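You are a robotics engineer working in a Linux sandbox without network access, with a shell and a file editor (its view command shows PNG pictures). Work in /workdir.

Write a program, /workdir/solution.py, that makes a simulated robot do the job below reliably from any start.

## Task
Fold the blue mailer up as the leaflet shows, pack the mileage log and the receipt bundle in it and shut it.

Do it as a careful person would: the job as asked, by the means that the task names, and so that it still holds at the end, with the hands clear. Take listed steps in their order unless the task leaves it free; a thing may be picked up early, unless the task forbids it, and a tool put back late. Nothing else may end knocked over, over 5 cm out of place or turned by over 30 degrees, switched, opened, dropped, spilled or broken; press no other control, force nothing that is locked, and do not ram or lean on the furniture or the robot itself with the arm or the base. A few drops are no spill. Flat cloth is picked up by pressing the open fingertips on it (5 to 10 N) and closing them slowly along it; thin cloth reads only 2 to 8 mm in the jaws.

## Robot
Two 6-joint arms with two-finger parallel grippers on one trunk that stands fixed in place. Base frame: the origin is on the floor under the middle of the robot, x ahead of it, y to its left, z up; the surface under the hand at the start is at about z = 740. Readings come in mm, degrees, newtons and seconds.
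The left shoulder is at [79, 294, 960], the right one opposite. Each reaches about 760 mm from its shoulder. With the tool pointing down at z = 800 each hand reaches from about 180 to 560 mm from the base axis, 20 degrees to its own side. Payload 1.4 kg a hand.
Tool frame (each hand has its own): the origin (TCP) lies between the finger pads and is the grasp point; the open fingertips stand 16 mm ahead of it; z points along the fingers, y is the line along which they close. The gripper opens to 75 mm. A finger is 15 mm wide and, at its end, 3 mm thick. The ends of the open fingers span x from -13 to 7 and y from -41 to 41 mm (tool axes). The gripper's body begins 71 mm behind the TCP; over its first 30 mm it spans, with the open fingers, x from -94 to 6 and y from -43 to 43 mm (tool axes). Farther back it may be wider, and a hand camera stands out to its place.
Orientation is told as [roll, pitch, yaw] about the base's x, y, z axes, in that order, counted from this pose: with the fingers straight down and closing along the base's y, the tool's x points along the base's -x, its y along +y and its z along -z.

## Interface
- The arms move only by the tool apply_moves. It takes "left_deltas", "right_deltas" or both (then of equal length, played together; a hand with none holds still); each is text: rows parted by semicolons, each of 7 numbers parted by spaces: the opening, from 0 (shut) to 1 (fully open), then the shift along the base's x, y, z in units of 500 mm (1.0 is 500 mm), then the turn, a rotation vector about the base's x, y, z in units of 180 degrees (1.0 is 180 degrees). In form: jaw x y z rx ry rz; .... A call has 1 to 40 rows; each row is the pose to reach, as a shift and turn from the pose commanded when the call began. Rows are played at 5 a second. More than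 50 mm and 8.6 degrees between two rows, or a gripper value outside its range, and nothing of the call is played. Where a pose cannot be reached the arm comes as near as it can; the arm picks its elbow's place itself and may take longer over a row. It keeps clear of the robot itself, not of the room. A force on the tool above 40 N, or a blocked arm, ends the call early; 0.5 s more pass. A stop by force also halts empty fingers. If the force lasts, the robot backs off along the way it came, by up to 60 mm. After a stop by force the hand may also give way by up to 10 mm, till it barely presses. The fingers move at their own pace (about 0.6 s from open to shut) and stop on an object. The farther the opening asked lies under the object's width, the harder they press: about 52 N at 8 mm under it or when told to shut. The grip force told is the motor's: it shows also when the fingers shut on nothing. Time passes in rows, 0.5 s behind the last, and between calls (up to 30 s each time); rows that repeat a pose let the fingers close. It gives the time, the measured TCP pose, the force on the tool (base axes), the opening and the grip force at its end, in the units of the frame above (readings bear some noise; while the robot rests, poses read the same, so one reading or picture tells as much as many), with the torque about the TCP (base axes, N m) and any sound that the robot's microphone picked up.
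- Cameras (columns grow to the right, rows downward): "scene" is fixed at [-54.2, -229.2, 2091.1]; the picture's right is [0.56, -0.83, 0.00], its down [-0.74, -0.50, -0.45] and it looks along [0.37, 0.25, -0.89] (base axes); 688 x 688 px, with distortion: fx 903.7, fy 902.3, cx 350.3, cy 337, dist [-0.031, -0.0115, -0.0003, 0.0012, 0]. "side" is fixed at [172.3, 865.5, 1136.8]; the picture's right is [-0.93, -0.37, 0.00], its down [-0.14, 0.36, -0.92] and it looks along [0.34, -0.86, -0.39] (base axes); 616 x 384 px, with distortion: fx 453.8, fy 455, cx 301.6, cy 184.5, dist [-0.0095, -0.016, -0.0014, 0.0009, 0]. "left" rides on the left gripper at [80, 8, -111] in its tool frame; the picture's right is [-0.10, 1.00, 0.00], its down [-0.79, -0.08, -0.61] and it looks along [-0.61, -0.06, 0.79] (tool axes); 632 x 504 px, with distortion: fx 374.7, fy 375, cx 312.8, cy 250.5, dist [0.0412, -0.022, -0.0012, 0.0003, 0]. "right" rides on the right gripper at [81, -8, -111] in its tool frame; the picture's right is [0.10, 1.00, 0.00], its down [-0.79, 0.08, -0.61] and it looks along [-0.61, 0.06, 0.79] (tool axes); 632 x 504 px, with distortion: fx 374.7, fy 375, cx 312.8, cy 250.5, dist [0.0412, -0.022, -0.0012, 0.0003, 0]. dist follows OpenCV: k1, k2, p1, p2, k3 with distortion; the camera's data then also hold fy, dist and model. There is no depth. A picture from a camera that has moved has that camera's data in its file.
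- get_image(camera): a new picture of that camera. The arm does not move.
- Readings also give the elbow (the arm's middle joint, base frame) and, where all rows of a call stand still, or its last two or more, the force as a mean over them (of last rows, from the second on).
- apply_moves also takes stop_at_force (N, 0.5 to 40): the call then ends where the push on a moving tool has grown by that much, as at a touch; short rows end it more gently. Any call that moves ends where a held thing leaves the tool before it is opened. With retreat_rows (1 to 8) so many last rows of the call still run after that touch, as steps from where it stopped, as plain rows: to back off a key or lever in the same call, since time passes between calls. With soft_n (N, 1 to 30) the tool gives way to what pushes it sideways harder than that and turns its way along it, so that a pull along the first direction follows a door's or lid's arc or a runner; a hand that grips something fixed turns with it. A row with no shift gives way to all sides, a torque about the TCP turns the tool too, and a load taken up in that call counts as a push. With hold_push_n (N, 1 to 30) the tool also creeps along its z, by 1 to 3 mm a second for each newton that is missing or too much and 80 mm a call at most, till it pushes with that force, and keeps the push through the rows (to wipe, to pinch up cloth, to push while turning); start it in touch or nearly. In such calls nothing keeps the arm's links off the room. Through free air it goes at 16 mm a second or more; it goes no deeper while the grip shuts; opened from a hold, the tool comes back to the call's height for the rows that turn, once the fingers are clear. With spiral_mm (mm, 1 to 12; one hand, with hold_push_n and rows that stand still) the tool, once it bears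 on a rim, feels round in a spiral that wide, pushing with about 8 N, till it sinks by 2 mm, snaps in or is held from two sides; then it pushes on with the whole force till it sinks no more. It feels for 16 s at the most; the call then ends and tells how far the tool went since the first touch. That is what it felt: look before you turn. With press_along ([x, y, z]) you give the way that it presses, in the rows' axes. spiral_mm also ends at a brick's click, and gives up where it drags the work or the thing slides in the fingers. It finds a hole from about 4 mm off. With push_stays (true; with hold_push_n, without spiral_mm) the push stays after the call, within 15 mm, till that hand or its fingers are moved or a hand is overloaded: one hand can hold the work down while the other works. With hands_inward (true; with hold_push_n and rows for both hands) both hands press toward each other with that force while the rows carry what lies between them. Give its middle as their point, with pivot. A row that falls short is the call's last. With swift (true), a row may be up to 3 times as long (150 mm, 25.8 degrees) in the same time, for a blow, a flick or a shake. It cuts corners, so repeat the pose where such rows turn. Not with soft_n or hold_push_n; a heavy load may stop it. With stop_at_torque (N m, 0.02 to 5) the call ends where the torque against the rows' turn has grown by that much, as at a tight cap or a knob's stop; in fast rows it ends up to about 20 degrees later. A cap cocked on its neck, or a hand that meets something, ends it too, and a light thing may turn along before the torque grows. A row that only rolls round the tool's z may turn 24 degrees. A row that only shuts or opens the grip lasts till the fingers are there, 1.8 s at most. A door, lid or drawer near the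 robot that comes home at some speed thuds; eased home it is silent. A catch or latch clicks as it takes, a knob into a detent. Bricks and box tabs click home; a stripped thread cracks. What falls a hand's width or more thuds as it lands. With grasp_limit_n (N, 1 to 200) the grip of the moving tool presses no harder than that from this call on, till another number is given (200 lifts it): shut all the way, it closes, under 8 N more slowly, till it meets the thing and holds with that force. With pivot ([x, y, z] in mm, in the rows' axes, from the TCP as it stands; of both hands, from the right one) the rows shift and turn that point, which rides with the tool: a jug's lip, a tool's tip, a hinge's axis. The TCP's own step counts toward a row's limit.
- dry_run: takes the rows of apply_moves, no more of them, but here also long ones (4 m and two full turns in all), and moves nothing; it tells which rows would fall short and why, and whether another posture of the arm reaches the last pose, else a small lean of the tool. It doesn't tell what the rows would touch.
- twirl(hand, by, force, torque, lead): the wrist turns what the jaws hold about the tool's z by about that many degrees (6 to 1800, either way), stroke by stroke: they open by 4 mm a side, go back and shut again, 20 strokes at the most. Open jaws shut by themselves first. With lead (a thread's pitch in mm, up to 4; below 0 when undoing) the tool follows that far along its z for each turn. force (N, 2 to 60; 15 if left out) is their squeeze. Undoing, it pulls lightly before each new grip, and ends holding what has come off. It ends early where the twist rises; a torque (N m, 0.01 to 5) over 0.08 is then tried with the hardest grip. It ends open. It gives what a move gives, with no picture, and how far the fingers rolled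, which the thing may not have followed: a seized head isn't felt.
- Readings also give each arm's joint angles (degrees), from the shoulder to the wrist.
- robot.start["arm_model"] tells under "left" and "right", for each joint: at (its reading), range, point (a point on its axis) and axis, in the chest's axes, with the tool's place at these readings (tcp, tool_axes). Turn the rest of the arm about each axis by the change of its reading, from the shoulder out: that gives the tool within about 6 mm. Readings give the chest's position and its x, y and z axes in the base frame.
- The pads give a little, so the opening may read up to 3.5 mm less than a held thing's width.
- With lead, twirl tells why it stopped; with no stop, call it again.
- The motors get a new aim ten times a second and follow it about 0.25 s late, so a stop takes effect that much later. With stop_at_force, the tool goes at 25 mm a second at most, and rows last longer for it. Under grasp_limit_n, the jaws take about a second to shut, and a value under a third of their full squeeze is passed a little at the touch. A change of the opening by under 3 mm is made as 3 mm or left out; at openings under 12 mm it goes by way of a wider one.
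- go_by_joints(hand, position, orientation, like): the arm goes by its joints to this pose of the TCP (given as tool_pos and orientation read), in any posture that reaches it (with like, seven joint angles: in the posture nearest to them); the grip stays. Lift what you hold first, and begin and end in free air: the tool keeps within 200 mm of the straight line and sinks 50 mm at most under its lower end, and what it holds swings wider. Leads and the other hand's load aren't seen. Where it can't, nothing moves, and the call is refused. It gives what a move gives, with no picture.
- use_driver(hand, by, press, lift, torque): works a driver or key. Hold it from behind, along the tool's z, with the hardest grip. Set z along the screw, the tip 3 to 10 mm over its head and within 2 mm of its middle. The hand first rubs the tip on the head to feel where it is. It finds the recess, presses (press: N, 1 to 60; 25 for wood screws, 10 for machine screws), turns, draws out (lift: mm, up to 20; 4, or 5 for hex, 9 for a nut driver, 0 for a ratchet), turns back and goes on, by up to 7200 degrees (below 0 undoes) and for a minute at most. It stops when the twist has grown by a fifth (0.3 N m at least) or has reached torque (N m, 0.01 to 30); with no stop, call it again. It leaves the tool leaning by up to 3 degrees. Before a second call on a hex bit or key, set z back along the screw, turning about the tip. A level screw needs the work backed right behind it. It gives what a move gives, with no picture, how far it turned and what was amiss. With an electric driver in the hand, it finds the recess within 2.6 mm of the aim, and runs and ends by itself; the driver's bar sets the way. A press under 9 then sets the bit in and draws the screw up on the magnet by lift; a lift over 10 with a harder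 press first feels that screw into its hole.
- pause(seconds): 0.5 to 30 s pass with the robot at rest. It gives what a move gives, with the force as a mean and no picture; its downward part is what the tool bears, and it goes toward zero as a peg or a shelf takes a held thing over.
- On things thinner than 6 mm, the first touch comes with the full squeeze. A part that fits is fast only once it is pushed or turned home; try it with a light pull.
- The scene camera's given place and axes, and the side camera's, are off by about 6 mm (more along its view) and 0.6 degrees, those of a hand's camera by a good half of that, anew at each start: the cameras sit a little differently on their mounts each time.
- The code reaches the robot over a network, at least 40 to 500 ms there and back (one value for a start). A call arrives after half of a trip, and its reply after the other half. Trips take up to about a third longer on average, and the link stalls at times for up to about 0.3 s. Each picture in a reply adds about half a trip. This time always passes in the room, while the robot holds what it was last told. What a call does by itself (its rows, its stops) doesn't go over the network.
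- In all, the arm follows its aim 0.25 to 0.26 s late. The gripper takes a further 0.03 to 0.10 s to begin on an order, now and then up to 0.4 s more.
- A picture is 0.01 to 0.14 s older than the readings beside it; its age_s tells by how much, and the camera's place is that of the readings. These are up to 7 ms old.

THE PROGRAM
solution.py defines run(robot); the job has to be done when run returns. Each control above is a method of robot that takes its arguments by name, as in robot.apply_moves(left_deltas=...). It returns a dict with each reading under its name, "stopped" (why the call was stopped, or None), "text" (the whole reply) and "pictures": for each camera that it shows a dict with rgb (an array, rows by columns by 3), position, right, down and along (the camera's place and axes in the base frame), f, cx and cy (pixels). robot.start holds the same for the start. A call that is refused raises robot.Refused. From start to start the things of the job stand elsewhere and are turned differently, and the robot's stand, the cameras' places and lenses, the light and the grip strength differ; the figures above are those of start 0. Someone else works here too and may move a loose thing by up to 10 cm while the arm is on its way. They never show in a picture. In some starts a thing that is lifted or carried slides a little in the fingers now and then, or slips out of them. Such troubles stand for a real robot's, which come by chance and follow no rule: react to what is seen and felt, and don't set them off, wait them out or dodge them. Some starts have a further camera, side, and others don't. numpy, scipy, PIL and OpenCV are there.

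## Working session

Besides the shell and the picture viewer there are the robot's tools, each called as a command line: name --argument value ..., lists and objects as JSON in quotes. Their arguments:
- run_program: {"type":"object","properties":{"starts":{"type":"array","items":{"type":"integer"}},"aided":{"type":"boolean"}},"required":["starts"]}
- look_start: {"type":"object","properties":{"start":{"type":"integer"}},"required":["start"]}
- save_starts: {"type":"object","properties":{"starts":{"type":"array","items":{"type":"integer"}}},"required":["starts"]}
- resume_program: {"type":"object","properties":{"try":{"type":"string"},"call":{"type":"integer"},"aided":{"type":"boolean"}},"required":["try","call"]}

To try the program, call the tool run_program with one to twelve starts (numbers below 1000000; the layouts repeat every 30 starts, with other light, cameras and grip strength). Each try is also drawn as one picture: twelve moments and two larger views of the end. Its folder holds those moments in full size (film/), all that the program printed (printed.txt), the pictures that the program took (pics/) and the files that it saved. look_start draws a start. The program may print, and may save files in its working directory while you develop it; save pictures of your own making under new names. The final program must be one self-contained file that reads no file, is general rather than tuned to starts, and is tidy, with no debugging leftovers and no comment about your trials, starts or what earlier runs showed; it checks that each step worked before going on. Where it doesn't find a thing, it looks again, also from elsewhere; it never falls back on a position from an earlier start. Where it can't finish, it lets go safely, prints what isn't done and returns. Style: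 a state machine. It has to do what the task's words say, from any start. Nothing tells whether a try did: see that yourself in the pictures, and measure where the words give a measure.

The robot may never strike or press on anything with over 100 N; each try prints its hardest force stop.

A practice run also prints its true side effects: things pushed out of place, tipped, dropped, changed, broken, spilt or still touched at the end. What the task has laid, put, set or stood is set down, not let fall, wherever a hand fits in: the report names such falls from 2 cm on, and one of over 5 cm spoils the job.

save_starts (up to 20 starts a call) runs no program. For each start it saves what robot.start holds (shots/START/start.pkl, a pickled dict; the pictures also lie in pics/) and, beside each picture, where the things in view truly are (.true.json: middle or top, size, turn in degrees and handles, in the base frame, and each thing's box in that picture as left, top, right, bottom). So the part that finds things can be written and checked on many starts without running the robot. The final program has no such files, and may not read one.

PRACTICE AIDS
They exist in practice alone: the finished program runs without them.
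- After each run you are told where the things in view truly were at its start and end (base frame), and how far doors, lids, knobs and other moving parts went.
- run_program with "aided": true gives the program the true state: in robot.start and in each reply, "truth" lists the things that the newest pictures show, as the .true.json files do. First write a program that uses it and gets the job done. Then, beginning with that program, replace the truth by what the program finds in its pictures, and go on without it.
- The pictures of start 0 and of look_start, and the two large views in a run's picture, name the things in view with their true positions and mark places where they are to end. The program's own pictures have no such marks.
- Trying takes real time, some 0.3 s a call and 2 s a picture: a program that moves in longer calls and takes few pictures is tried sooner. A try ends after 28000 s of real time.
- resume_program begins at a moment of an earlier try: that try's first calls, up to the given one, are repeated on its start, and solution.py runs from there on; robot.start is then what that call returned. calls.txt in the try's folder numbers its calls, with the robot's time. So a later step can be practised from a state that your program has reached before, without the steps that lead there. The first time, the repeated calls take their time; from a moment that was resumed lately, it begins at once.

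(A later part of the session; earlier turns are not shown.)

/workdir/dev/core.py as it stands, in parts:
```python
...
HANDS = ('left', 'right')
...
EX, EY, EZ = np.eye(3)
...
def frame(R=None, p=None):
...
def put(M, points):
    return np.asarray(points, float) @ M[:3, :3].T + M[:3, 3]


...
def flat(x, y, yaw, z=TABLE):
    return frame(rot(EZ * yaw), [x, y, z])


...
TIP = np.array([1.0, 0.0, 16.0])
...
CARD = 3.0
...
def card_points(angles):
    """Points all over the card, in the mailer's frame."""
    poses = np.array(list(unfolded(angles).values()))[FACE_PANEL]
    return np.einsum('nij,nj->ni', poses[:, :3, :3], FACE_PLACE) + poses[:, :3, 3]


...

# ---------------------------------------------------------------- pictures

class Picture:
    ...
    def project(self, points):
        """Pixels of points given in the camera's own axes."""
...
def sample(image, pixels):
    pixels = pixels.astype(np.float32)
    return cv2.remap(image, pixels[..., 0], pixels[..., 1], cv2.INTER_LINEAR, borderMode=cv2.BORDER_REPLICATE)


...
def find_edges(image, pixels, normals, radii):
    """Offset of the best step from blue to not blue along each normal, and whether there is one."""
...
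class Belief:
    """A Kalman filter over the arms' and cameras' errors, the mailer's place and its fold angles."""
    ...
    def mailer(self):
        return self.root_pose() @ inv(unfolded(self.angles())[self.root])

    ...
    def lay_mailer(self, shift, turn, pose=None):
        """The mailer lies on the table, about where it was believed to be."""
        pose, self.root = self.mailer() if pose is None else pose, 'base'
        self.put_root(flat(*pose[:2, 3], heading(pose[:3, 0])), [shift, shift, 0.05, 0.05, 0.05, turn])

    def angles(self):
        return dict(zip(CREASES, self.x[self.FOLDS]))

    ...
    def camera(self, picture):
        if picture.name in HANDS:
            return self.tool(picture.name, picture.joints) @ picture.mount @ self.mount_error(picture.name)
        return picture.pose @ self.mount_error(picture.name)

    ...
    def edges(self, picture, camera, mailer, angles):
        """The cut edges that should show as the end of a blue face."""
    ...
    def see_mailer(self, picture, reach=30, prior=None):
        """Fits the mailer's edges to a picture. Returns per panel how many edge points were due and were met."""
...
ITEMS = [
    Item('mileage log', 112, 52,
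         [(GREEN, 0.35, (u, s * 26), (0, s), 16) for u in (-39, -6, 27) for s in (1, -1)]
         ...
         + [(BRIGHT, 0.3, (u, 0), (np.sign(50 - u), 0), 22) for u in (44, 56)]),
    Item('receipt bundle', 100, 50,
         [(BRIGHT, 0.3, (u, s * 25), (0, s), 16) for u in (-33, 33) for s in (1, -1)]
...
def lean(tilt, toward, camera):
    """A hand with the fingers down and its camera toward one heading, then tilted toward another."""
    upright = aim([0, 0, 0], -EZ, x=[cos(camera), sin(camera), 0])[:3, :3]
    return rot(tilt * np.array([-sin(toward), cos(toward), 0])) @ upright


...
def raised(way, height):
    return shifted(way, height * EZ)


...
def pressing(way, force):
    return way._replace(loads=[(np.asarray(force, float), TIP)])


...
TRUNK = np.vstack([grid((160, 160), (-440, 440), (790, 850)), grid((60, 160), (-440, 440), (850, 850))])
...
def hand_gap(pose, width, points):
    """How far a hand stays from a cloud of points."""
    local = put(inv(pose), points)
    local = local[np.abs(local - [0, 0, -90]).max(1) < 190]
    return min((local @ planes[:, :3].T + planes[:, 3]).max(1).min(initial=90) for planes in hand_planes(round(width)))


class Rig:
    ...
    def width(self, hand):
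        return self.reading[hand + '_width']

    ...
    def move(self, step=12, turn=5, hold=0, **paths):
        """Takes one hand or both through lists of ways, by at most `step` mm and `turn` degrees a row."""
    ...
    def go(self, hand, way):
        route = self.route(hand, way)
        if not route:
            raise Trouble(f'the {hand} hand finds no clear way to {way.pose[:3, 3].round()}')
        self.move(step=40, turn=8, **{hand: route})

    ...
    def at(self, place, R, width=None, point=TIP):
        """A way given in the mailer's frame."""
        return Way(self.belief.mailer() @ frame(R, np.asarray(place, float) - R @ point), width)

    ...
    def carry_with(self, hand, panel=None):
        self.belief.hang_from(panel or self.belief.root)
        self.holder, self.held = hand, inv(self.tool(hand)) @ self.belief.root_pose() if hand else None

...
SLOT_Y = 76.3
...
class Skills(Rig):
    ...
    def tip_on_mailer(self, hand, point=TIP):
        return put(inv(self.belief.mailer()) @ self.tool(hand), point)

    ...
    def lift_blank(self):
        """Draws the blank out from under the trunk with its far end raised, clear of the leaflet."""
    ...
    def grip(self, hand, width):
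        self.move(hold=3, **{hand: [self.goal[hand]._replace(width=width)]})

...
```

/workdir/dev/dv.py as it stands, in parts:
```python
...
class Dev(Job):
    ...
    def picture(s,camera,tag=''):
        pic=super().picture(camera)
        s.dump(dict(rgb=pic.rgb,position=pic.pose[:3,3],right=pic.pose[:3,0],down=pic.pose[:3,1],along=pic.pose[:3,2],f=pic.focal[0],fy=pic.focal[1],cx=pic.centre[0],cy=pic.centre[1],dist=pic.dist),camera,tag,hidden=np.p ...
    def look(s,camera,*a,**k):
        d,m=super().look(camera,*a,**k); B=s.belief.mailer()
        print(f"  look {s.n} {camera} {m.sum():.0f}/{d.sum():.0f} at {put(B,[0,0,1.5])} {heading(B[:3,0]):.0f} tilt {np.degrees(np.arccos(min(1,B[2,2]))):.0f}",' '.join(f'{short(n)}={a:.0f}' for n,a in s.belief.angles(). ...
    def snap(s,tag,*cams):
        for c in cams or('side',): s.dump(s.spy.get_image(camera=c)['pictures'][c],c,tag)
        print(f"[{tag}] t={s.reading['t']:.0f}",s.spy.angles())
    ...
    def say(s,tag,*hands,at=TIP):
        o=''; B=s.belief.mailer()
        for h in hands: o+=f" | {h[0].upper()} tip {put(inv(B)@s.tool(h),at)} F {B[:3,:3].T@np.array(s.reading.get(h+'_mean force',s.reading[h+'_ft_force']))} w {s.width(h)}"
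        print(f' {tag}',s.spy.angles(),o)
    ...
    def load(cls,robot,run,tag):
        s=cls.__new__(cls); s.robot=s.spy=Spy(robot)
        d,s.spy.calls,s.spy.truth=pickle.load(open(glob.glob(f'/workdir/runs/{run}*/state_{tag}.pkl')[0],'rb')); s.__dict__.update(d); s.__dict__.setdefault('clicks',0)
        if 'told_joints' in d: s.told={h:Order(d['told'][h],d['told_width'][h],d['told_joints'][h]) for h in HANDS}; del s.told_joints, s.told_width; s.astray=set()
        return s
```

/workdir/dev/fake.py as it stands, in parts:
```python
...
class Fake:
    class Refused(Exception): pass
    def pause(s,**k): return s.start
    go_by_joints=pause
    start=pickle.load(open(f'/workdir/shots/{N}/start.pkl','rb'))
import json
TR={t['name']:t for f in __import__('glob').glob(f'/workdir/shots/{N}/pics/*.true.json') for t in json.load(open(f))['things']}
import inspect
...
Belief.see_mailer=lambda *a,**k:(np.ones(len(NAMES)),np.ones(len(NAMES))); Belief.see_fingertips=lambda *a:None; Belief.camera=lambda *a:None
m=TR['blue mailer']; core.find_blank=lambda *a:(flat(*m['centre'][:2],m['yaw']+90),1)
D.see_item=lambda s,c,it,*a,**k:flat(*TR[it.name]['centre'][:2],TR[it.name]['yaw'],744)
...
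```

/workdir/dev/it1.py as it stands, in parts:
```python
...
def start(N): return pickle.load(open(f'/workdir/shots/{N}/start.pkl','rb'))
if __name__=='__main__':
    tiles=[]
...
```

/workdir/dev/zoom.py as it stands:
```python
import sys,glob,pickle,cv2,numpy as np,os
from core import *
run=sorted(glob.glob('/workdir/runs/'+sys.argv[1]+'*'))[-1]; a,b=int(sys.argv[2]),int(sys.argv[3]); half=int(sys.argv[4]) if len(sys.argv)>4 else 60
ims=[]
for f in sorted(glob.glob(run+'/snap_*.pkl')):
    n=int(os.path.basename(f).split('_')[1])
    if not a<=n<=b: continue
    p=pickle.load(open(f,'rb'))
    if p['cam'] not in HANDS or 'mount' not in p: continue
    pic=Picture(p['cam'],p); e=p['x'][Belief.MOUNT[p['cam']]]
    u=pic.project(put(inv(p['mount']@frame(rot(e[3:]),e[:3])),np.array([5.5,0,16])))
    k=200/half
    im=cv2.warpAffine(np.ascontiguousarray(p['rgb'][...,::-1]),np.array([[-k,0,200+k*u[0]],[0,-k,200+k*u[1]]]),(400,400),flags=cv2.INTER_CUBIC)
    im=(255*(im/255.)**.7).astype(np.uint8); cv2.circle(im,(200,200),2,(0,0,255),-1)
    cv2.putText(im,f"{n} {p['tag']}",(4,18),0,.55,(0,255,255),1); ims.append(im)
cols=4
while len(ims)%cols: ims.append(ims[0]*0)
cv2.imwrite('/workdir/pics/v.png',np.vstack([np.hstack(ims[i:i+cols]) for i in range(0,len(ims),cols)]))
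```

View /workdir/pics/v.png

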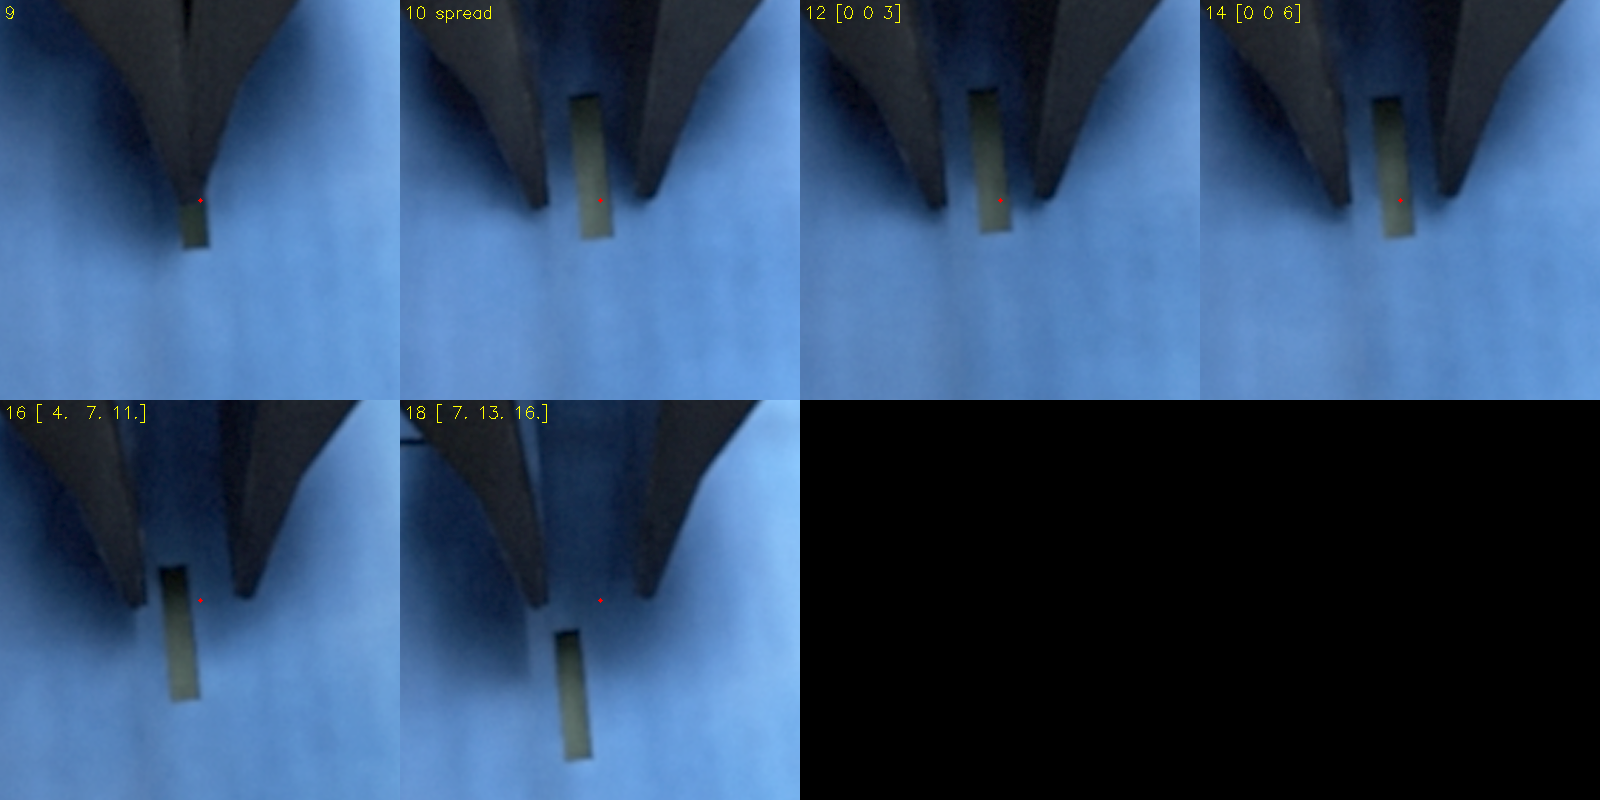

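```bash
cd /workdir/dev; cat > t9.py <<'EOF'
from core import *
import json,glob,pickle
ims=[]
for N in range(30):
    TR={t['name']:t for f in glob.glob(f'/workdir/shots/{N}/pics/*.true.json') for t in json.load(open(f))['things']}
    m=TR['blue mailer']; M=flat(*m['centre'][:2],m['yaw']+90)
    out=[]
    for s in (1,-1):
        t=next((t for t in range(0,40) if hand_gap(M@frame(lean(t,0,180),np.array([0,s*SLOT_Y,-5])-lean(t,0,180)@TIP),0,TRUNK)>25),99)
        out.append((round(put(M,[0,s*SLOT_Y,0])[0]),t))
    C=put(M,card_points({}))
    if out[0][1]>9:
        print(N,m['centre'][:2],m['yaw']+90,out,'far',C[:,0].max().round(),[ (k,v['centre']) for k,v in TR.items() if 'mailer' not in k and k not in('mileage log','receipt bundle')])
        st=pickle.load(open(f'/workdir/shots/{N}/start.pkl','rb')); p=Picture('scene',st['pictures']['scene'])
        g=np.stack(np.meshgrid(np.arange(800,50,-2.),np.arange(600,-200,-2.),indexing='ij'),-1)
        im=sample(p.rgb,p.project(put(inv(p.pose),np.dstack([g,np.full(g.shape[:2],741.)]))))[...,::-1].copy()
        cv2.putText(im,str(N),(4,18),0,.55,(0,255,255),1); ims.append(im)
cols=4
while len(ims)%cols: ims.append(ims[0]*0)
cv2.imwrite('/workdir/pics/v.png',np.vstack([np.hstack(ims[i:i+cols]) for i in range(0,len(ims),cols)]))
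EOF
python3 t9.py
```

```text
2 [271.0, 93.0] 15.0 [(251, 16), (291, 0)] far 515.0 []
4 [269.0, 81.0] 28.0 [(233, 18), (305, 0)] far 504.0 [('records tray', [385.0, -266.0, 745.0])]
5 [296.0, 148.0] 34.0 [(253, 16), (339, 0)] far 523.0 []
6 [276.0, 177.0] 7.0 [(267, 10), (285, 0)] far 520.0 []
8 [240.0, 17.0] -12.0 [(256, 15), (224, 20)] far 485.0 []
10 [243.0, 183.0] 33.0 [(201, 28), (285, 0)] far 472.0 []
14 [242.0, 129.0] -15.0 [(262, 13), (222, 20)] far 486.0 [('records tray', [341.0, -276.0, 745.0])]
18 [243.0, 121.0] 5.0 [(236, 17), (250, 15)] far 487.0 []
19 [253.0, 153.0] -1.0 [(254, 14), (252, 15)] far 495.0 []
21 [259.0, 240.0] 15.0 [(239, 17), (279, 3)] far 503.0 []
23 [269.0, 270.0] 28.0 [(233, 19), (305, 0)] far 504.0 [('records tray', [314.0, -125.0, 745.0])]
24 [250.0, 293.0] 0.0 [(250, 15), (250, 15)] far 491.0 [('records tray', [321.0, -144.0, 745.0])]
25 [244.0, 129.0] 1.0 [(243, 16), (245, 16)] far 486.0 []
```

View /workdir/pics/v.png

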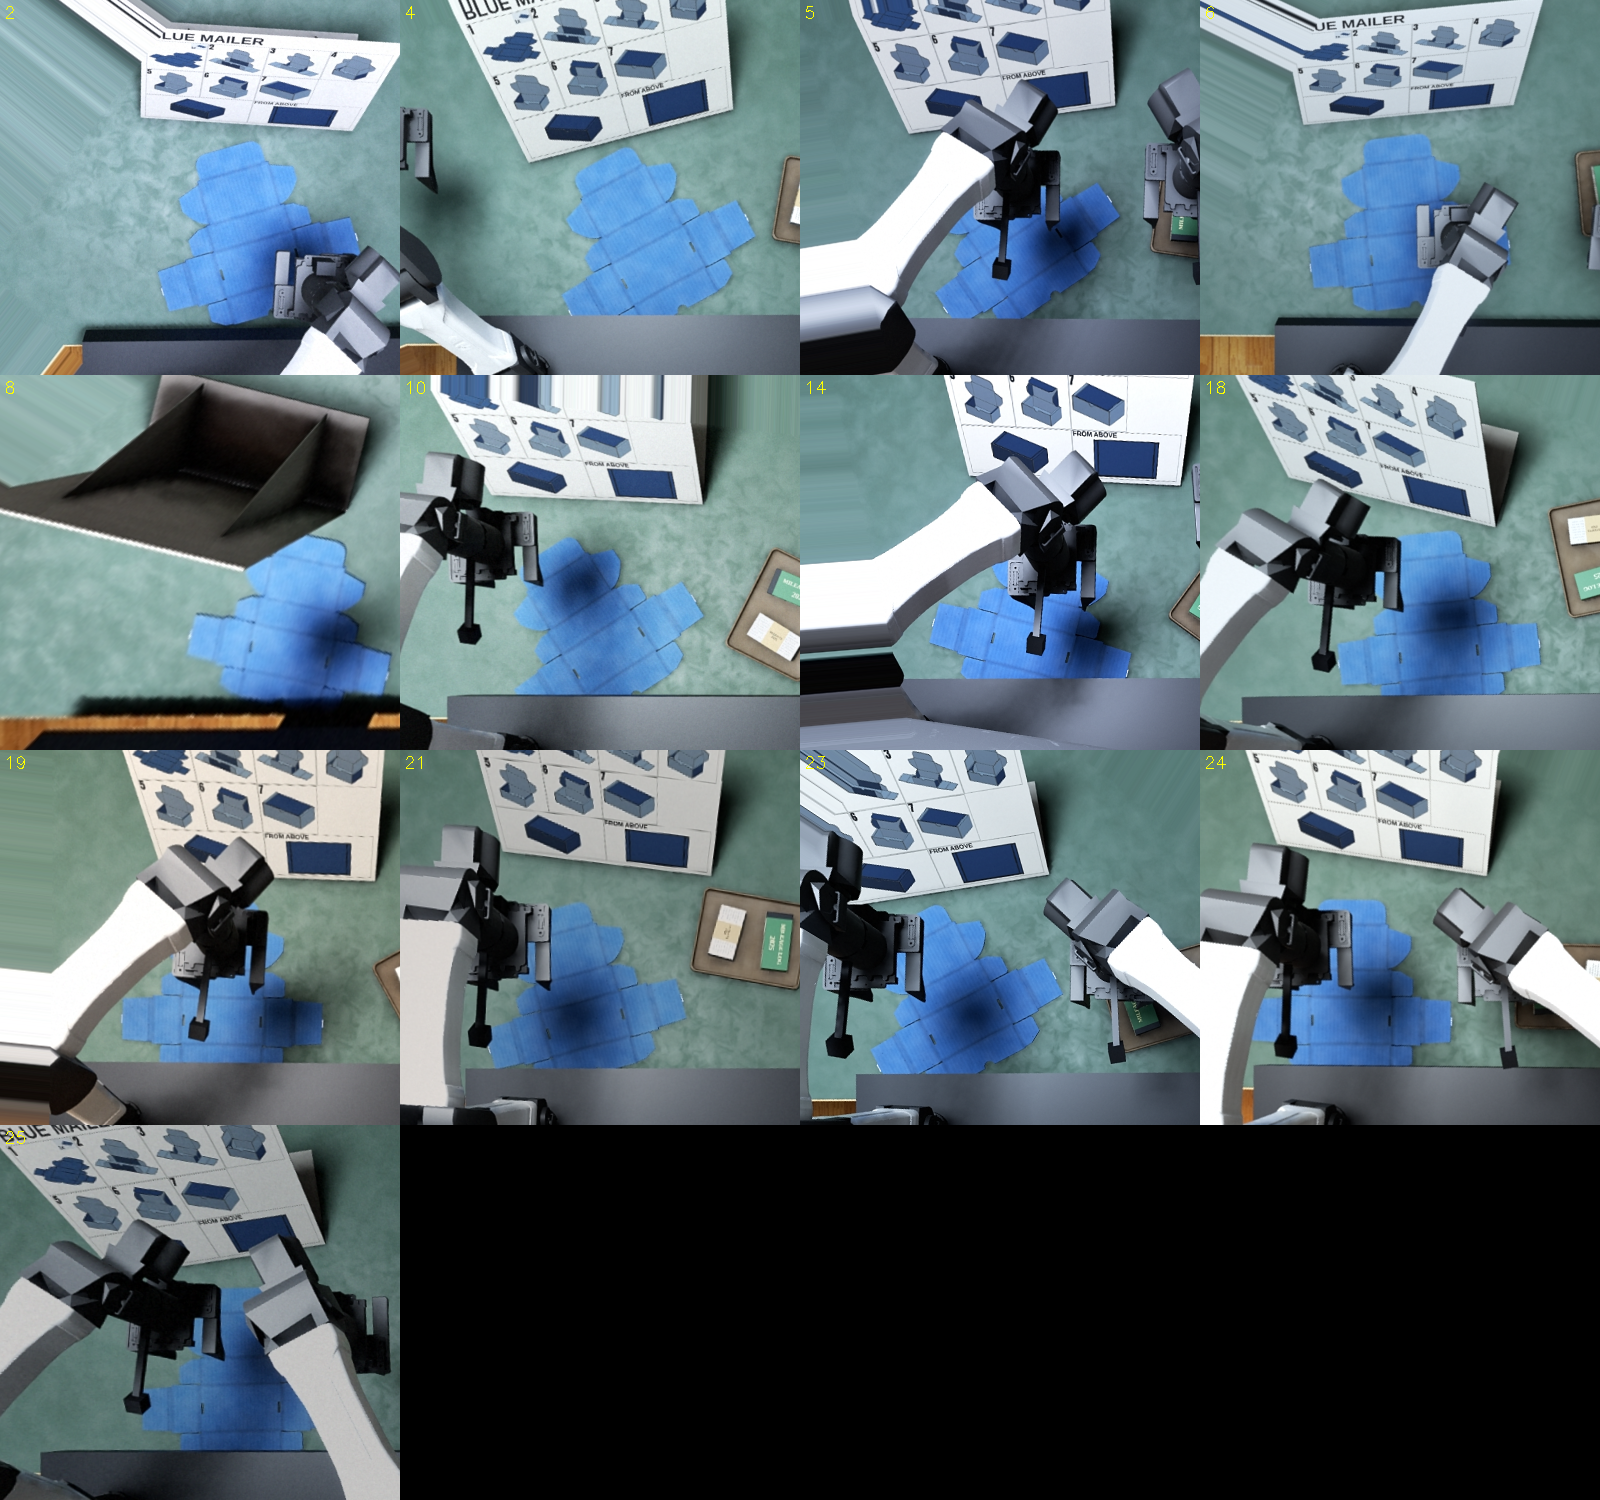

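```bash
cd /workdir; cat > dev/exp.py <<'EOF'
from dv import *
def run(robot):
    run_=open('/workdir/dev/which').read().split()
    g=Dev.load(robot,run_[0],'begin'); self=g
    R = lean(17,0,180)
    self.go('left', self.at([0, SLOT_Y, 28], R, 0))
    self.belief.lay_mailer(2, 1)
    self.look('left')
    def tap(y,f=5):
        way = self.at([-1, y, CARD + 1.3], R, 0)
        self.move(step=6, hold=1, left=[raised(way, 7), way, pressing(way, -f * EZ)])
        return self.tip_on_mailer('left')
    level=tap(68)[2]
    for f,ws in ((12,(12,)),(12,(4,7,10)),(5,(4,7)),(20,(4,7))):
        for y in (0, -1, 1,-2, 2, 4, -4, 3):
            z=tap(76.8 + y)[2]; print(y,round(z-level,1),end='; ')
            if z < level - 1.6: break
        self.move(hold=1,left=[pressing(self.goal['left'],-f*EZ)]); g.say(f'press {f}','left')
        for w in ws:
            self.grip('left',w); g.say(f'spread {w}','left')
        g.picture('left',f'{f} {ws}')
        if self.width('left')<3.5:
            self.carry_with('left'); self.lift_blank(); self.look('left'); g.say('lifted','left'); g.snap('lifted','side'); return
        self.move(left=[raised(self.goal['left'],12)._replace(width=0)],hold=2)
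        self.belief.lay_mailer(2, 1); self.look('left')
EOF
echo 086_start21 > dev/which
```

```text
(no output)
```

resume_program --try "086_start21" --call 21 --aided true

```text
start 21: the program ran to its end; ended at 68 s after 11 calls; force stops 0; side effects: records box is still touched; records box does not stay where it was left; picture: runs/089_start21/film.png
truly, at the start (base frame, mm): blue mailer middle [259.0, 240.0, 741.0], turned -75.0 degrees; mileage log middle [419.0, -141.0, 752.0], turned 174.0 degrees; blue mailer inside top [262.0, 241.0, 743.0], turned -75.0 degrees; receipt bundle middle [437.0, -43.0, 752.0], turned 165.0 degrees; blue mailer back wall middle [330.0, 259.0, 741.0], turned to -0.0 degrees (shut 90.0, open 0.0); blue mailer left back ear middle [303.0, 355.0, 741.0], turned to 0.0 degrees (shut 90.0, open 0.0); blue mailer left outer wall middle [230.0, 347.0, 741.0], turned to -0.0 degrees (shut 90.0, open 0.0); blue mailer front wall middle [187.0, 221.0, 741.0], turned to 0.0 degrees (shut 90.0, open 0.0); blue mailer left wall top middle [222.0, 377.0, 741.0], turned to -0.0 degrees (shut 90.0, open 0.0); blue mailer left front ear middle [163.0, 318.0, 741.0], turned to -0.0 degrees (shut 90.0, open 0.0); blue mailer lid middle [400.0, 278.0, 741.0], turned to -0.0 degrees (shut 90.0, open 0.0); blue mailer left lid wing middle [376.0, 366.0, 741.0], turned to 0.0 degrees (shut 90.0, open 0.0); blue mailer left inner wall middle [214.0, 406.0, 741.0], turned to -0.0 degrees (shut 90.0, open 0.0); blue mailer right back ear middle [354.0, 162.0, 741.0], turned to 0.0 degrees (shut 90.0, open 0.0); blue mailer right outer wall middle [287.0, 132.0, 741.0], turned to -0.0 degrees (shut 90.0, open 0.0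); blue mailer right front ear middle [214.0, 124.0, 741.0], turned to -0.0 degrees (shut 90.0, open 0.0)
truly, at the end (base frame, mm): blue mailer middle [353.0, 123.0, 946.0], turned -35.0 degrees; mileage log middle [419.0, -141.0, 752.0], turned 174.0 degrees; blue mailer inside top [355.0, 127.0, 948.0], turned -35.0 degrees; receipt bundle middle [437.0, -43.0, 752.0], turned 165.0 degrees; blue mailer left outer wall middle [261.0, 187.0, 951.0], turned to 0.1 degrees (shut 90.0, open 0.0); blue mailer left wall top middle [236.0, 204.0, 952.0], turned to -0.0 degrees (shut 90.0, open 0.0); blue mailer left back ear middle [311.0, 240.0, 945.0], turned to 0.1 degrees (shut 90.0, open 0.0); blue mailer left front ear middle [230.0, 121.0, 956.0], turned to 0.1 degrees (shut 90.0, open 0.0); blue mailer left inner wall middle [211.0, 221.0, 953.0], turned to -0.0 degrees (shut 90.0, open 0.0); blue mailer back wall middle [394.0, 184.0, 941.0], turned to -0.0 degrees (shut 90.0, open 0.0); blue mailer front wall middle [311.0, 63.0, 952.0], turned to 0.0 degrees (shut 90.0, open 0.0); blue mailer left lid wing middle [360.0, 296.0, 939.0], turned to 0.0 degrees (shut 90.0, open 0.0); blue mailer lid middle [435.0, 244.0, 935.0], turned to -0.0 degrees (shut 90.0, open 0.0); blue mailer right outer wall middle [444.0, 60.0, 942.0], turned to 0.0 degrees (shut 90.0, open 0.0); blue mailer right back ear middle [476.0, 126.0, 937.0], turned to 0.0 degrees (shut 90.0, open 0.0); blue mailer right front ear middle [394.0, 7.0, 948.0], turned to 0.0 degrees (shut 90.0, open 0.0)
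truly, parts that move: blue mailer back wall turns from 90 (shut) to 0 (open) degrees: -0 at the start, -0 to -0 on the way, -0 at the end; blue mailer left back ear turns from 90 (shut) to 0 (open) degrees: 0 at the start, 0 to 0.1 on the way, 0.1 at the end; blue mailer left outer wall turns from 90 (shut) to 0 (open) degrees: -0 at the start, -0 to 0.1 on the way, 0.1 at the end; blue mailer front wall turns from 90 (shut) to 0 (open) degrees: 0 at the start, 0 to 0 on the way, 0 at the end; blue mailer left wall top turns from 90 (shut) to 0 (open) degrees: -0 at the start, -0 to -0 on the way, -0 at the end; blue mailer left front ear turns from 90 (shut) to 0 (open) degrees: -0 at the start, -0 to 0.1 on the way, 0.1 at the end; blue mailer lid turns from 90 (shut) to 0 (open) degrees: -0 at the start, -0 to -0 on the way, -0 at the end; blue mailer left lid wing turns from 90 (shut) to 0 (open) degrees: 0 at the start, 0 to 0 on the way, 0 at the end
```

```bash
cd /workdir; cat runs/089*/log.txt | cut -c1-200; cd dev; python3 zoom.py 089 0 99 70
```

```text
  look 9 left 93/93 at [254.7 236.7 741.5] 15 tilt 0  | TRUE box [259.0, 240.0, 741.0] 15 tilt 0 
0 -2.6;  press 12 box [258.0, 240.0, 741.0] 15 tilt 0   | L tip [ 2.  75.7  3.1] F [ 1.   1.1 12.2] w 0.0
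 spread 12 box [258.0, 240.0, 741.0] 15 tilt 0   | L tip [ 2.2 76.   3.2] F [-0.1 -0.1 12.7] w 0.0
  look 11 left 54/62 at [346.1 115.8 949.7] 55 tilt 5  | TRUE box [353.0, 123.0, 947.0] 55 tilt 5 
 lifted box [353.0, 123.0, 947.0] 55 tilt 5   | L tip [-1.1 75.3  3.1] F [ 1.4 -1.7  0.5] w 0.0
[lifted] t=68 box [353.0, 123.0, 946.0] 55 tilt 5 
```

```bash
cd /workdir; sed -i 's/R = lean(17,0,180)/R = lean(29,0,180)/; s/((12,(12,)),(12,(4,7,10)),(5,(4,7)),(20,(4,7)))/((14,(12,)),(14,(4,7)),(22,(4,7)))/' dev/exp.py; echo 086_start10 > dev/which
```

```text
(no output)
```

resume_program --try "086_start10" --call 21 --aided true

```text
start 10: the program ran to its end; ended at 84 s after 15 calls; force stops 0; side effects: records box is still touched; records box does not stay where it was left; picture: runs/090_start10/film.png
truly, at the start (base frame, mm): blue mailer middle [243.0, 183.0, 741.0], turned -57.0 degrees; mileage log middle [364.0, -192.0, 752.0], turned -113.0 degrees; blue mailer inside top [246.0, 185.0, 743.0], turned -57.0 degrees; receipt bundle middle [274.0, -148.0, 752.0], turned -122.0 degrees; blue mailer lid middle [366.0, 263.0, 741.0], turned to -0.0 degrees (shut 90.0, open 0.0); blue mailer back wall middle [305.0, 223.0, 741.0], turned to -0.0 degrees (shut 90.0, open 0.0); blue mailer tuck flap middle [424.0, 300.0, 741.0], turned to -0.0 degrees (shut 90.0, open 0.0); blue mailer left lid wing middle [316.0, 340.0, 741.0], turned to 0.0 degrees (shut 90.0, open 0.0); blue mailer right lid wing middle [416.0, 186.0, 741.0], turned to 0.0 degrees (shut 90.0, open 0.0); blue mailer left back ear middle [249.0, 306.0, 741.0], turned to 0.0 degrees (shut 90.0, open 0.0); blue mailer right back ear middle [358.0, 139.0, 741.0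], turned to 0.0 degrees (shut 90.0, open 0.0); blue mailer left outer wall middle [183.0, 276.0, 741.0], turned to -0.0 degrees (shut 90.0, open 0.0); blue mailer right outer wall middle [303.0, 90.0, 741.0], turned to -0.0 degrees (shut 90.0, open 0.0); blue mailer left wall top middle [166.0, 302.0, 741.0], turned to -0.0 degrees (shut 90.0, open 0.0); blue mailer right wall top middle [320.0, 64.0, 741.0], turned to -0.0 degrees (shut 90.0, open 0.0); blue mailer left inner wall middle [150.0, 327.0, 741.0], turned to -0.0 degrees (shut 90.0, open 0.0)
truly, at the end (base frame, mm): blue mailer middle [343.0, 125.0, 944.0], turned -35.0 degrees; mileage log middle [364.0, -192.0, 752.0], turned -113.0 degrees; blue mailer inside top [345.0, 128.0, 945.0], turned -35.0 degrees; receipt bundle middle [274.0, -148.0, 752.0], turned -122.0 degrees; blue mailer left outer wall middle [252.0, 189.0, 948.0], turned to 0.0 degrees (shut 90.0, open 0.0); blue mailer left wall top middle [227.0, 207.0, 949.0], turned to -0.0 degrees (shut 90.0, open 0.0); blue mailer left back ear middle [303.0, 241.0, 942.0], turned to 0.0 degrees (shut 90.0, open 0.0); blue mailer left front ear middle [220.0, 123.0, 953.0], turned to 0.0 degrees (shut 90.0, open 0.0); blue mailer left inner wall middle [203.0, 224.0, 950.0], turned to -0.0 degrees (shut 90.0, open 0.0); blue mailer back wall middle [385.0, 185.0, 938.0], turned to -0.0 degrees (shut 90.0, open 0.0); blue mailer front wall middle [300.0, 65.0, 950.0], turned to 0.2 degrees (shut 90.0, open 0.0); blue mailer left lid wing middle [352.0, 297.0, 936.0], turned to 0.0 degrees (shut 90.0, open 0.0); blue mailer lid middle [427.0, 244.0, 933.0], turned to -0.0 degrees (shut 90.0, open 0.0); blue mailer right outer wall middle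 [433.0, 60.0, 940.0], turned to 0.0 degrees (shut 90.0, open 0.0); blue mailer right back ear middle [466.0, 126.0, 935.0], turned to 0.0 degrees (shut 90.0, open 0.0); blue mailer right front ear middle [383.0, 8.0, 946.0], turned to 0.0 degrees (shut 90.0, open 0.0)
truly, parts that move: blue mailer lid turns from 90 (shut) to 0 (open) degrees: -0 at the start, -0 to -0 on the way, -0 at the end; blue mailer back wall turns from 90 (shut) to 0 (open) degrees: -0 at the start, -0 to -0 on the way, -0 at the end; blue mailer tuck flap turns from 90 (shut) to 0 (open) degrees: -0 at the start, -0 to -0 on the way, -0 at the end; blue mailer left lid wing turns from 90 (shut) to 0 (open) degrees: 0 at the start, 0 to 0 on the way, 0 at the end; blue mailer right lid wing turns from 90 (shut) to 0 (open) degrees: 0 at the start, 0 to 0 on the way, 0 at the end; blue mailer left back ear turns from 90 (shut) to 0 (open) degrees: 0 at the start, 0 to 0 on the way, 0 at the end; blue mailer right back ear turns from 90 (shut) to 0 (open) degrees: 0 at the start, 0 to 0 on the way, 0 at the end; blue mailer left outer wall turns from 90 (shut) to 0 (open) degrees: -0 at the start, -0 to -0 on the way, 0 at the end
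```

```bash
cd /workdir; cat runs/090*/log.txt | cut -c1-200; cd dev; python3 zoom.py 090 0 99 70
```

```text
  look 9 left 39/74 at [246.2 179.7 741.5] 33 tilt 0  | TRUE box [243.0, 183.0, 741.0] 33 tilt 0 
0 -0.0; -1 0.1; 1 0.3; -2 -0.2; 2 -2.7;  press 14 box [243.0, 183.0, 742.0] 33 tilt 0   | L tip [ 4.  76.6  2.1] F [-1.2 -2.1 14.1] w 0.0
 spread 12 box [243.0, 183.0, 741.0] 33 tilt 0   | L tip [ 4.  76.7  2.2] F [-0.5 -0.5 14.3] w 0.0
  look 11 left 37/50 at [344.9 116.5 949.9] 54 tilt 5  | TRUE box [343.0, 125.0, 944.0] 55 tilt 5 
 lifted box [343.0, 125.0, 944.0] 55 tilt 5   | L tip [ 1.4 76.6  2.2] F [ 3.  -3.1  0.4] w 0.0
[lifted] t=83 box [343.0, 125.0, 944.0] 55 tilt 5 
```

```bash
cd /workdir/dev; cat > ov.py <<'EOF'
"""overlay of the stored belief, refitted, on snaps: ov.py run n1 n2 ..."""
import sys,glob,pickle,cv2,numpy as np,os
from core import *
def arms_of(run):
    N=int(run.split('start')[-1]); st=pickle.load(open(sorted(glob.glob(run+'/state_*.pkl') or glob.glob(f'/workdir/runs/*start{N}/state_*.pkl'))[0],'rb'))[0]; return st['arms']
def load(run,n):
    p=pickle.load(open(glob.glob(f'{run}/snap_{n:03d}_*.pkl')[0],'rb'))
    pic=Picture(p['cam'],p); pic.joints,pic.mount,pic.width=p.get('joints'),p.get('mount'),p.get('width')
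    if 'hidden' in p: pic.hidden=np.unpackbits(p['hidden'])[:pic.blue.size].reshape(pic.blue.shape)
    b=Belief(arms_of(run)); b.x,b.cov,b.anchor,b.root=p['x'].copy(),p['cov'].copy(),p['anchor'].copy(),p['root']
    return p,pic,b
def draw(pic,b,tag=''):
    e,_=b.edges(pic,b.camera(pic),b.mailer(),b.angles())
    im=np.ascontiguousarray(pic.rgb[...,::-1]); im=(255*(im/255.)**.8).astype(np.uint8); im[pic.hidden>0]=im[pic.hidden>0]*.6+[0,0,60]
    if len(e.panel):
        off,found=find_edges(pic.blue,e.pixels,e.normals,np.full(len(e.panel),4.))
        for u,ok in zip(e.pixels,found&(abs(off)<2)): cv2.circle(im,tuple(u.round().astype(int)),2,(0,255,0) if ok else (0,0,255),-1)
    if pic.name in HANDS: im=np.ascontiguousarray(im[::-1,::-1])
    else:
        u=pic.project(put(inv(b.camera(pic)),b.mailer()[:3,3])); k=2.2
        im=cv2.warpAffine(im,np.array([[k,0,316-k*u[0]],[0,k,252-k*u[1]]]),(632,504),flags=cv2.INTER_CUBIC)
    cv2.putText(im,tag,(4,18),0,.55,(0,0,0),3);cv2.putText(im,tag,(4,18),0,.55,(0,255,255),1); return im
def show(ims,cols=3,w=520):
    ims=[cv2.resize(i,(w,int(w*.8)),interpolation=cv2.INTER_AREA) for i in ims]; cols=min(cols,len(ims))
    while len(ims)%cols: ims.append(ims[0]*0)
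    cv2.imwrite('/workdir/pics/v.png',np.vstack([np.hstack(ims[i:i+cols]) for i in range(0,len(ims),cols)]))
def rdir(r): return sorted(glob.glob('/workdir/runs/'+r+'*'))[-1]
if __name__=='__main__':
    ims=[]
    for a in sys.argv[1:]:
        if ':' in a: r,a=a.split(':'); run=rdir(r)
        p,pic,b=load(run,int(a)); d,m=b.see_mailer(pic,25); ims.append(draw(pic,b,f'{a} {p["cam"]} {m.sum()}/{d.sum()} {p["tag"]}'))
    show(ims)
EOF
python3 ov.py 090:9 11
```

```text
(no output)
```

View /workdir/pics/v.png

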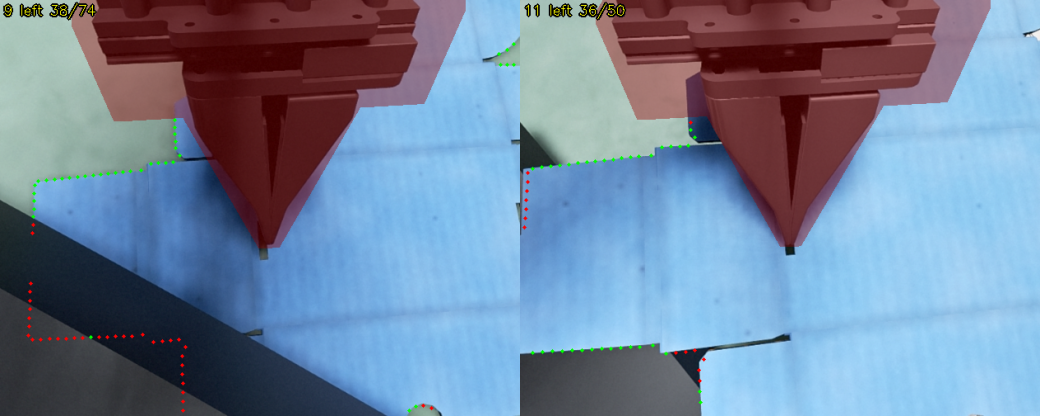

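```bash
cd /workdir; python3 - <<'EOF'
import re
rows={}
for s in (0,7,13,27):
    state=[];k=0
    for l in open(f'runs/086_start{s}/log.txt'):
        m=re.match(r'  look (\d+) (\w+) (\d+)/(\d+)',l)
        if m: state.append(f"{m[1]}{m[2][0]}:{m[3]}/{m[4]}")
        m=re.match(r'CP (\w+)',l)
        if m: rows.setdefault(m[1],[]).append(' '.join(state)); state=[]
for k,v in rows.items():
    print(k); 
    for x in v: print('    ',x)
EOF
```

```text
begin
     
     
     
     
take
     9l:60/90
     9l:87/87
     9l:92/92
     9l:97/97
hand_over
     11l:71/71
     11l:65/66
     11l:71/71
     11l:78/82
back_wall
     13s:0/0 14l:36/45
     13s:266/269 14l:50/56
     13s:228/229 14l:59/63
     13s:229/230 14l:53/67
front_wall
     16s:286/308 17s:209/235
     16s:278/281 17s:191/211
     16s:286/286 17s:128/166
     16s:285/287 17s:124/128
left_ears
     19l:68/74 20l:73/119 21l:119/151 22l:44/74
     19l:68/73 20l:71/112 21l:106/149 22l:40/67
     19l:61/75 20l:70/120 21l:95/133 22l:51/74
     19l:55/81 20l:130/133 21l:128/149 22l:69/77
left_raise
     24s:223/271 25l:108/114 26l:105/122
     24s:249/255 25l:104/111 26l:107/125
     24s:187/191 25l:102/109 26l:129/138
     24s:201/211 25l:102/111 26l:127/138
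left_roll
     
     
     
     
swap
     29s:137/150
     29s:59/59
     29s:95/96
     29s:95/99
right_ears
     31r:75/81 32r:71/74 33r:60/68 34r:79/86
     31r:72/77 32r:57/58 33r:85/101 34r:73/91
     31r:57/64 32r:62/68 33r:64/74 34r:67/85
     31r:77/82 32r:76/82 33r:52/62 34r:81/86
right_raise
     36s:158/169 37r:62/78 38r:115/123
     36s:64/64 37r:67/83 38r:121/134
     36s:122/123 37r:70/79 38r:118/128
     36s:120/121 37r:66/77 38r:121/134
right_roll
     40s:94/135
     40s:12/12
     40s:59/60
     40s:44/44
pack_log
     44r:20/22
     44r:20/25
     44r:16/21
     44r:20/23
pack_bundle
     50r:0/17
     49r:1/19
     49r:0/22
     49r:0/22
right_wing
     53l:51/52 54r:45/50 55r:61/65
     52l:62/63 53r:42/49 54r:62/68
     52l:48/63 53r:56/59 54r:63/64
     52l:65/66 53r:48/48 54r:60/68
tuck
     57r:39/40 58r:53/56
     56r:43/44 57r:67/75
     56r:34/40 57r:48/49
     56r:33/36 57r:56/60
left_wing
     60r:39/46 61l:44/47 62l:65/72
     59r:32/46 60l:46/49 61l:70/72
     59r:43/50 60l:45/48 61l:58/70
     59r:38/43 60l:46/49 61l:57/72
shut
     64r:29/39 65l:52/57 66r:47/64 67r:48/63 68r:61/72 69r:44/53 70r:30/40 71r:32/42 72r:41/48 73r:44/49 74r:39/49 75s:17/35
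     63r:22/26 64l:56/62 65r:18/33 66r:17/32 67r:18/29 68r:16/27 69r:22/28 70r:29/34 71r:14/21 72r:16/25 73r:14/21 74s:14/15
     63r:26/34 64l:57/59 65r:29/39 66r:31/44 67r:25/37 68r:27/38 69r:28/40 70r:32/43 71r:19/24 72r:19/25 73r:14/16 74r:12/23 75s:59/59
     63r:22/29 64l:49/68 65r:39/50 66r:25/36 67r:19/32 68r:25/30 69r:22/27 70r:13/19 71r:6/13 72r:10/12 73r:7/12 74s:44/44
```

```bash
cd /workdir; grep -n -B1 -A1 '>>' runs/086_start13/log.txt | grep '>>\|^[0-9]*-CP' | cut -c1-230; echo; grep '>>' runs/086_start{0,7,27}/log.txt | cut -c1-200 | sed 's/runs.086_//; s/log.txt://'
```

```text
27-CP left_raise call 106 t 264.3
28:   >> 286.6 ['stopped in row 1 (left hand): the held thing left the tool; the commanded pose is now the measured one']
29:   >> 292.4 ['heard: click']
45-CP right_raise call 164 t 406.8
46:   >> 439.4 ['stopped in row 3 (right hand): the held thing left the tool; the commanded pose is now the measured one']
47:   >> 448.8 ['stopped in row 1 (right hand): the held thing left the tool; the commanded pose is now the measured one']
48:   >> 450.0 ['stopped in row 1 (right hand): the held thing left the tool; the commanded pose is now the measured one']
49:   >> 456.8 ['heard: click']
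55-CP pack_log call 211 t 515.9
56:   >> 526.6 ['stopped in row 6 (right hand): the held thing left the tool; the commanded pose is now the measured one']

start0/   >> 285.2 ['stopped in row 1 (left hand): the held thing left the tool; the commanded pose is now the measured one']
start0/   >> 296.3 ['heard: click']
start0/   >> 465.9 ['heard: click']
start7/   >> 300.1 ['stopped in row 2 (left hand): the held thing left the tool; the commanded pose is now the measured one']
start7/   >> 301.2 ['stopped in row 1 (left hand): the held thing left the tool; the commanded pose is now the measured one']
start7/   >> 306.9 ['heard: click']
start7/   >> 444.9 ['stopped in row 2 (right hand): the held thing left the tool; the commanded pose is now the measured one']
start7/   >> 455.9 ['stopped in row 2 (right hand): the held thing left the tool; the commanded pose is now the measured one']
start7/   >> 456.5 ['stopped in row 1 (right hand): the held thing left the tool; the commanded pose is now the measured one']
start7/   >> 462.8 ['heard: click']
start27/   >> 307.8 ['stopped in row 2 (left hand): the held thing left the tool; the commanded pose is now the measured one']
start27/   >> 313.1 ['heard: click']
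start27/   >> 459.9 ['stopped in row 2 (right hand): the held thing left the tool; the commanded pose is now the measured one']
start27/   >> 461.6 ['stopped in row 2 (right hand): the held thing left the tool; the commanded pose is now the measured one']
start27/   >> 483.2 ['heard: click']
```

```bash
cd /workdir/dev; python3 ov.py 086_start0:9 20 22 40 50 75 086_start7:22 65 73
```

```text
(no output)
```

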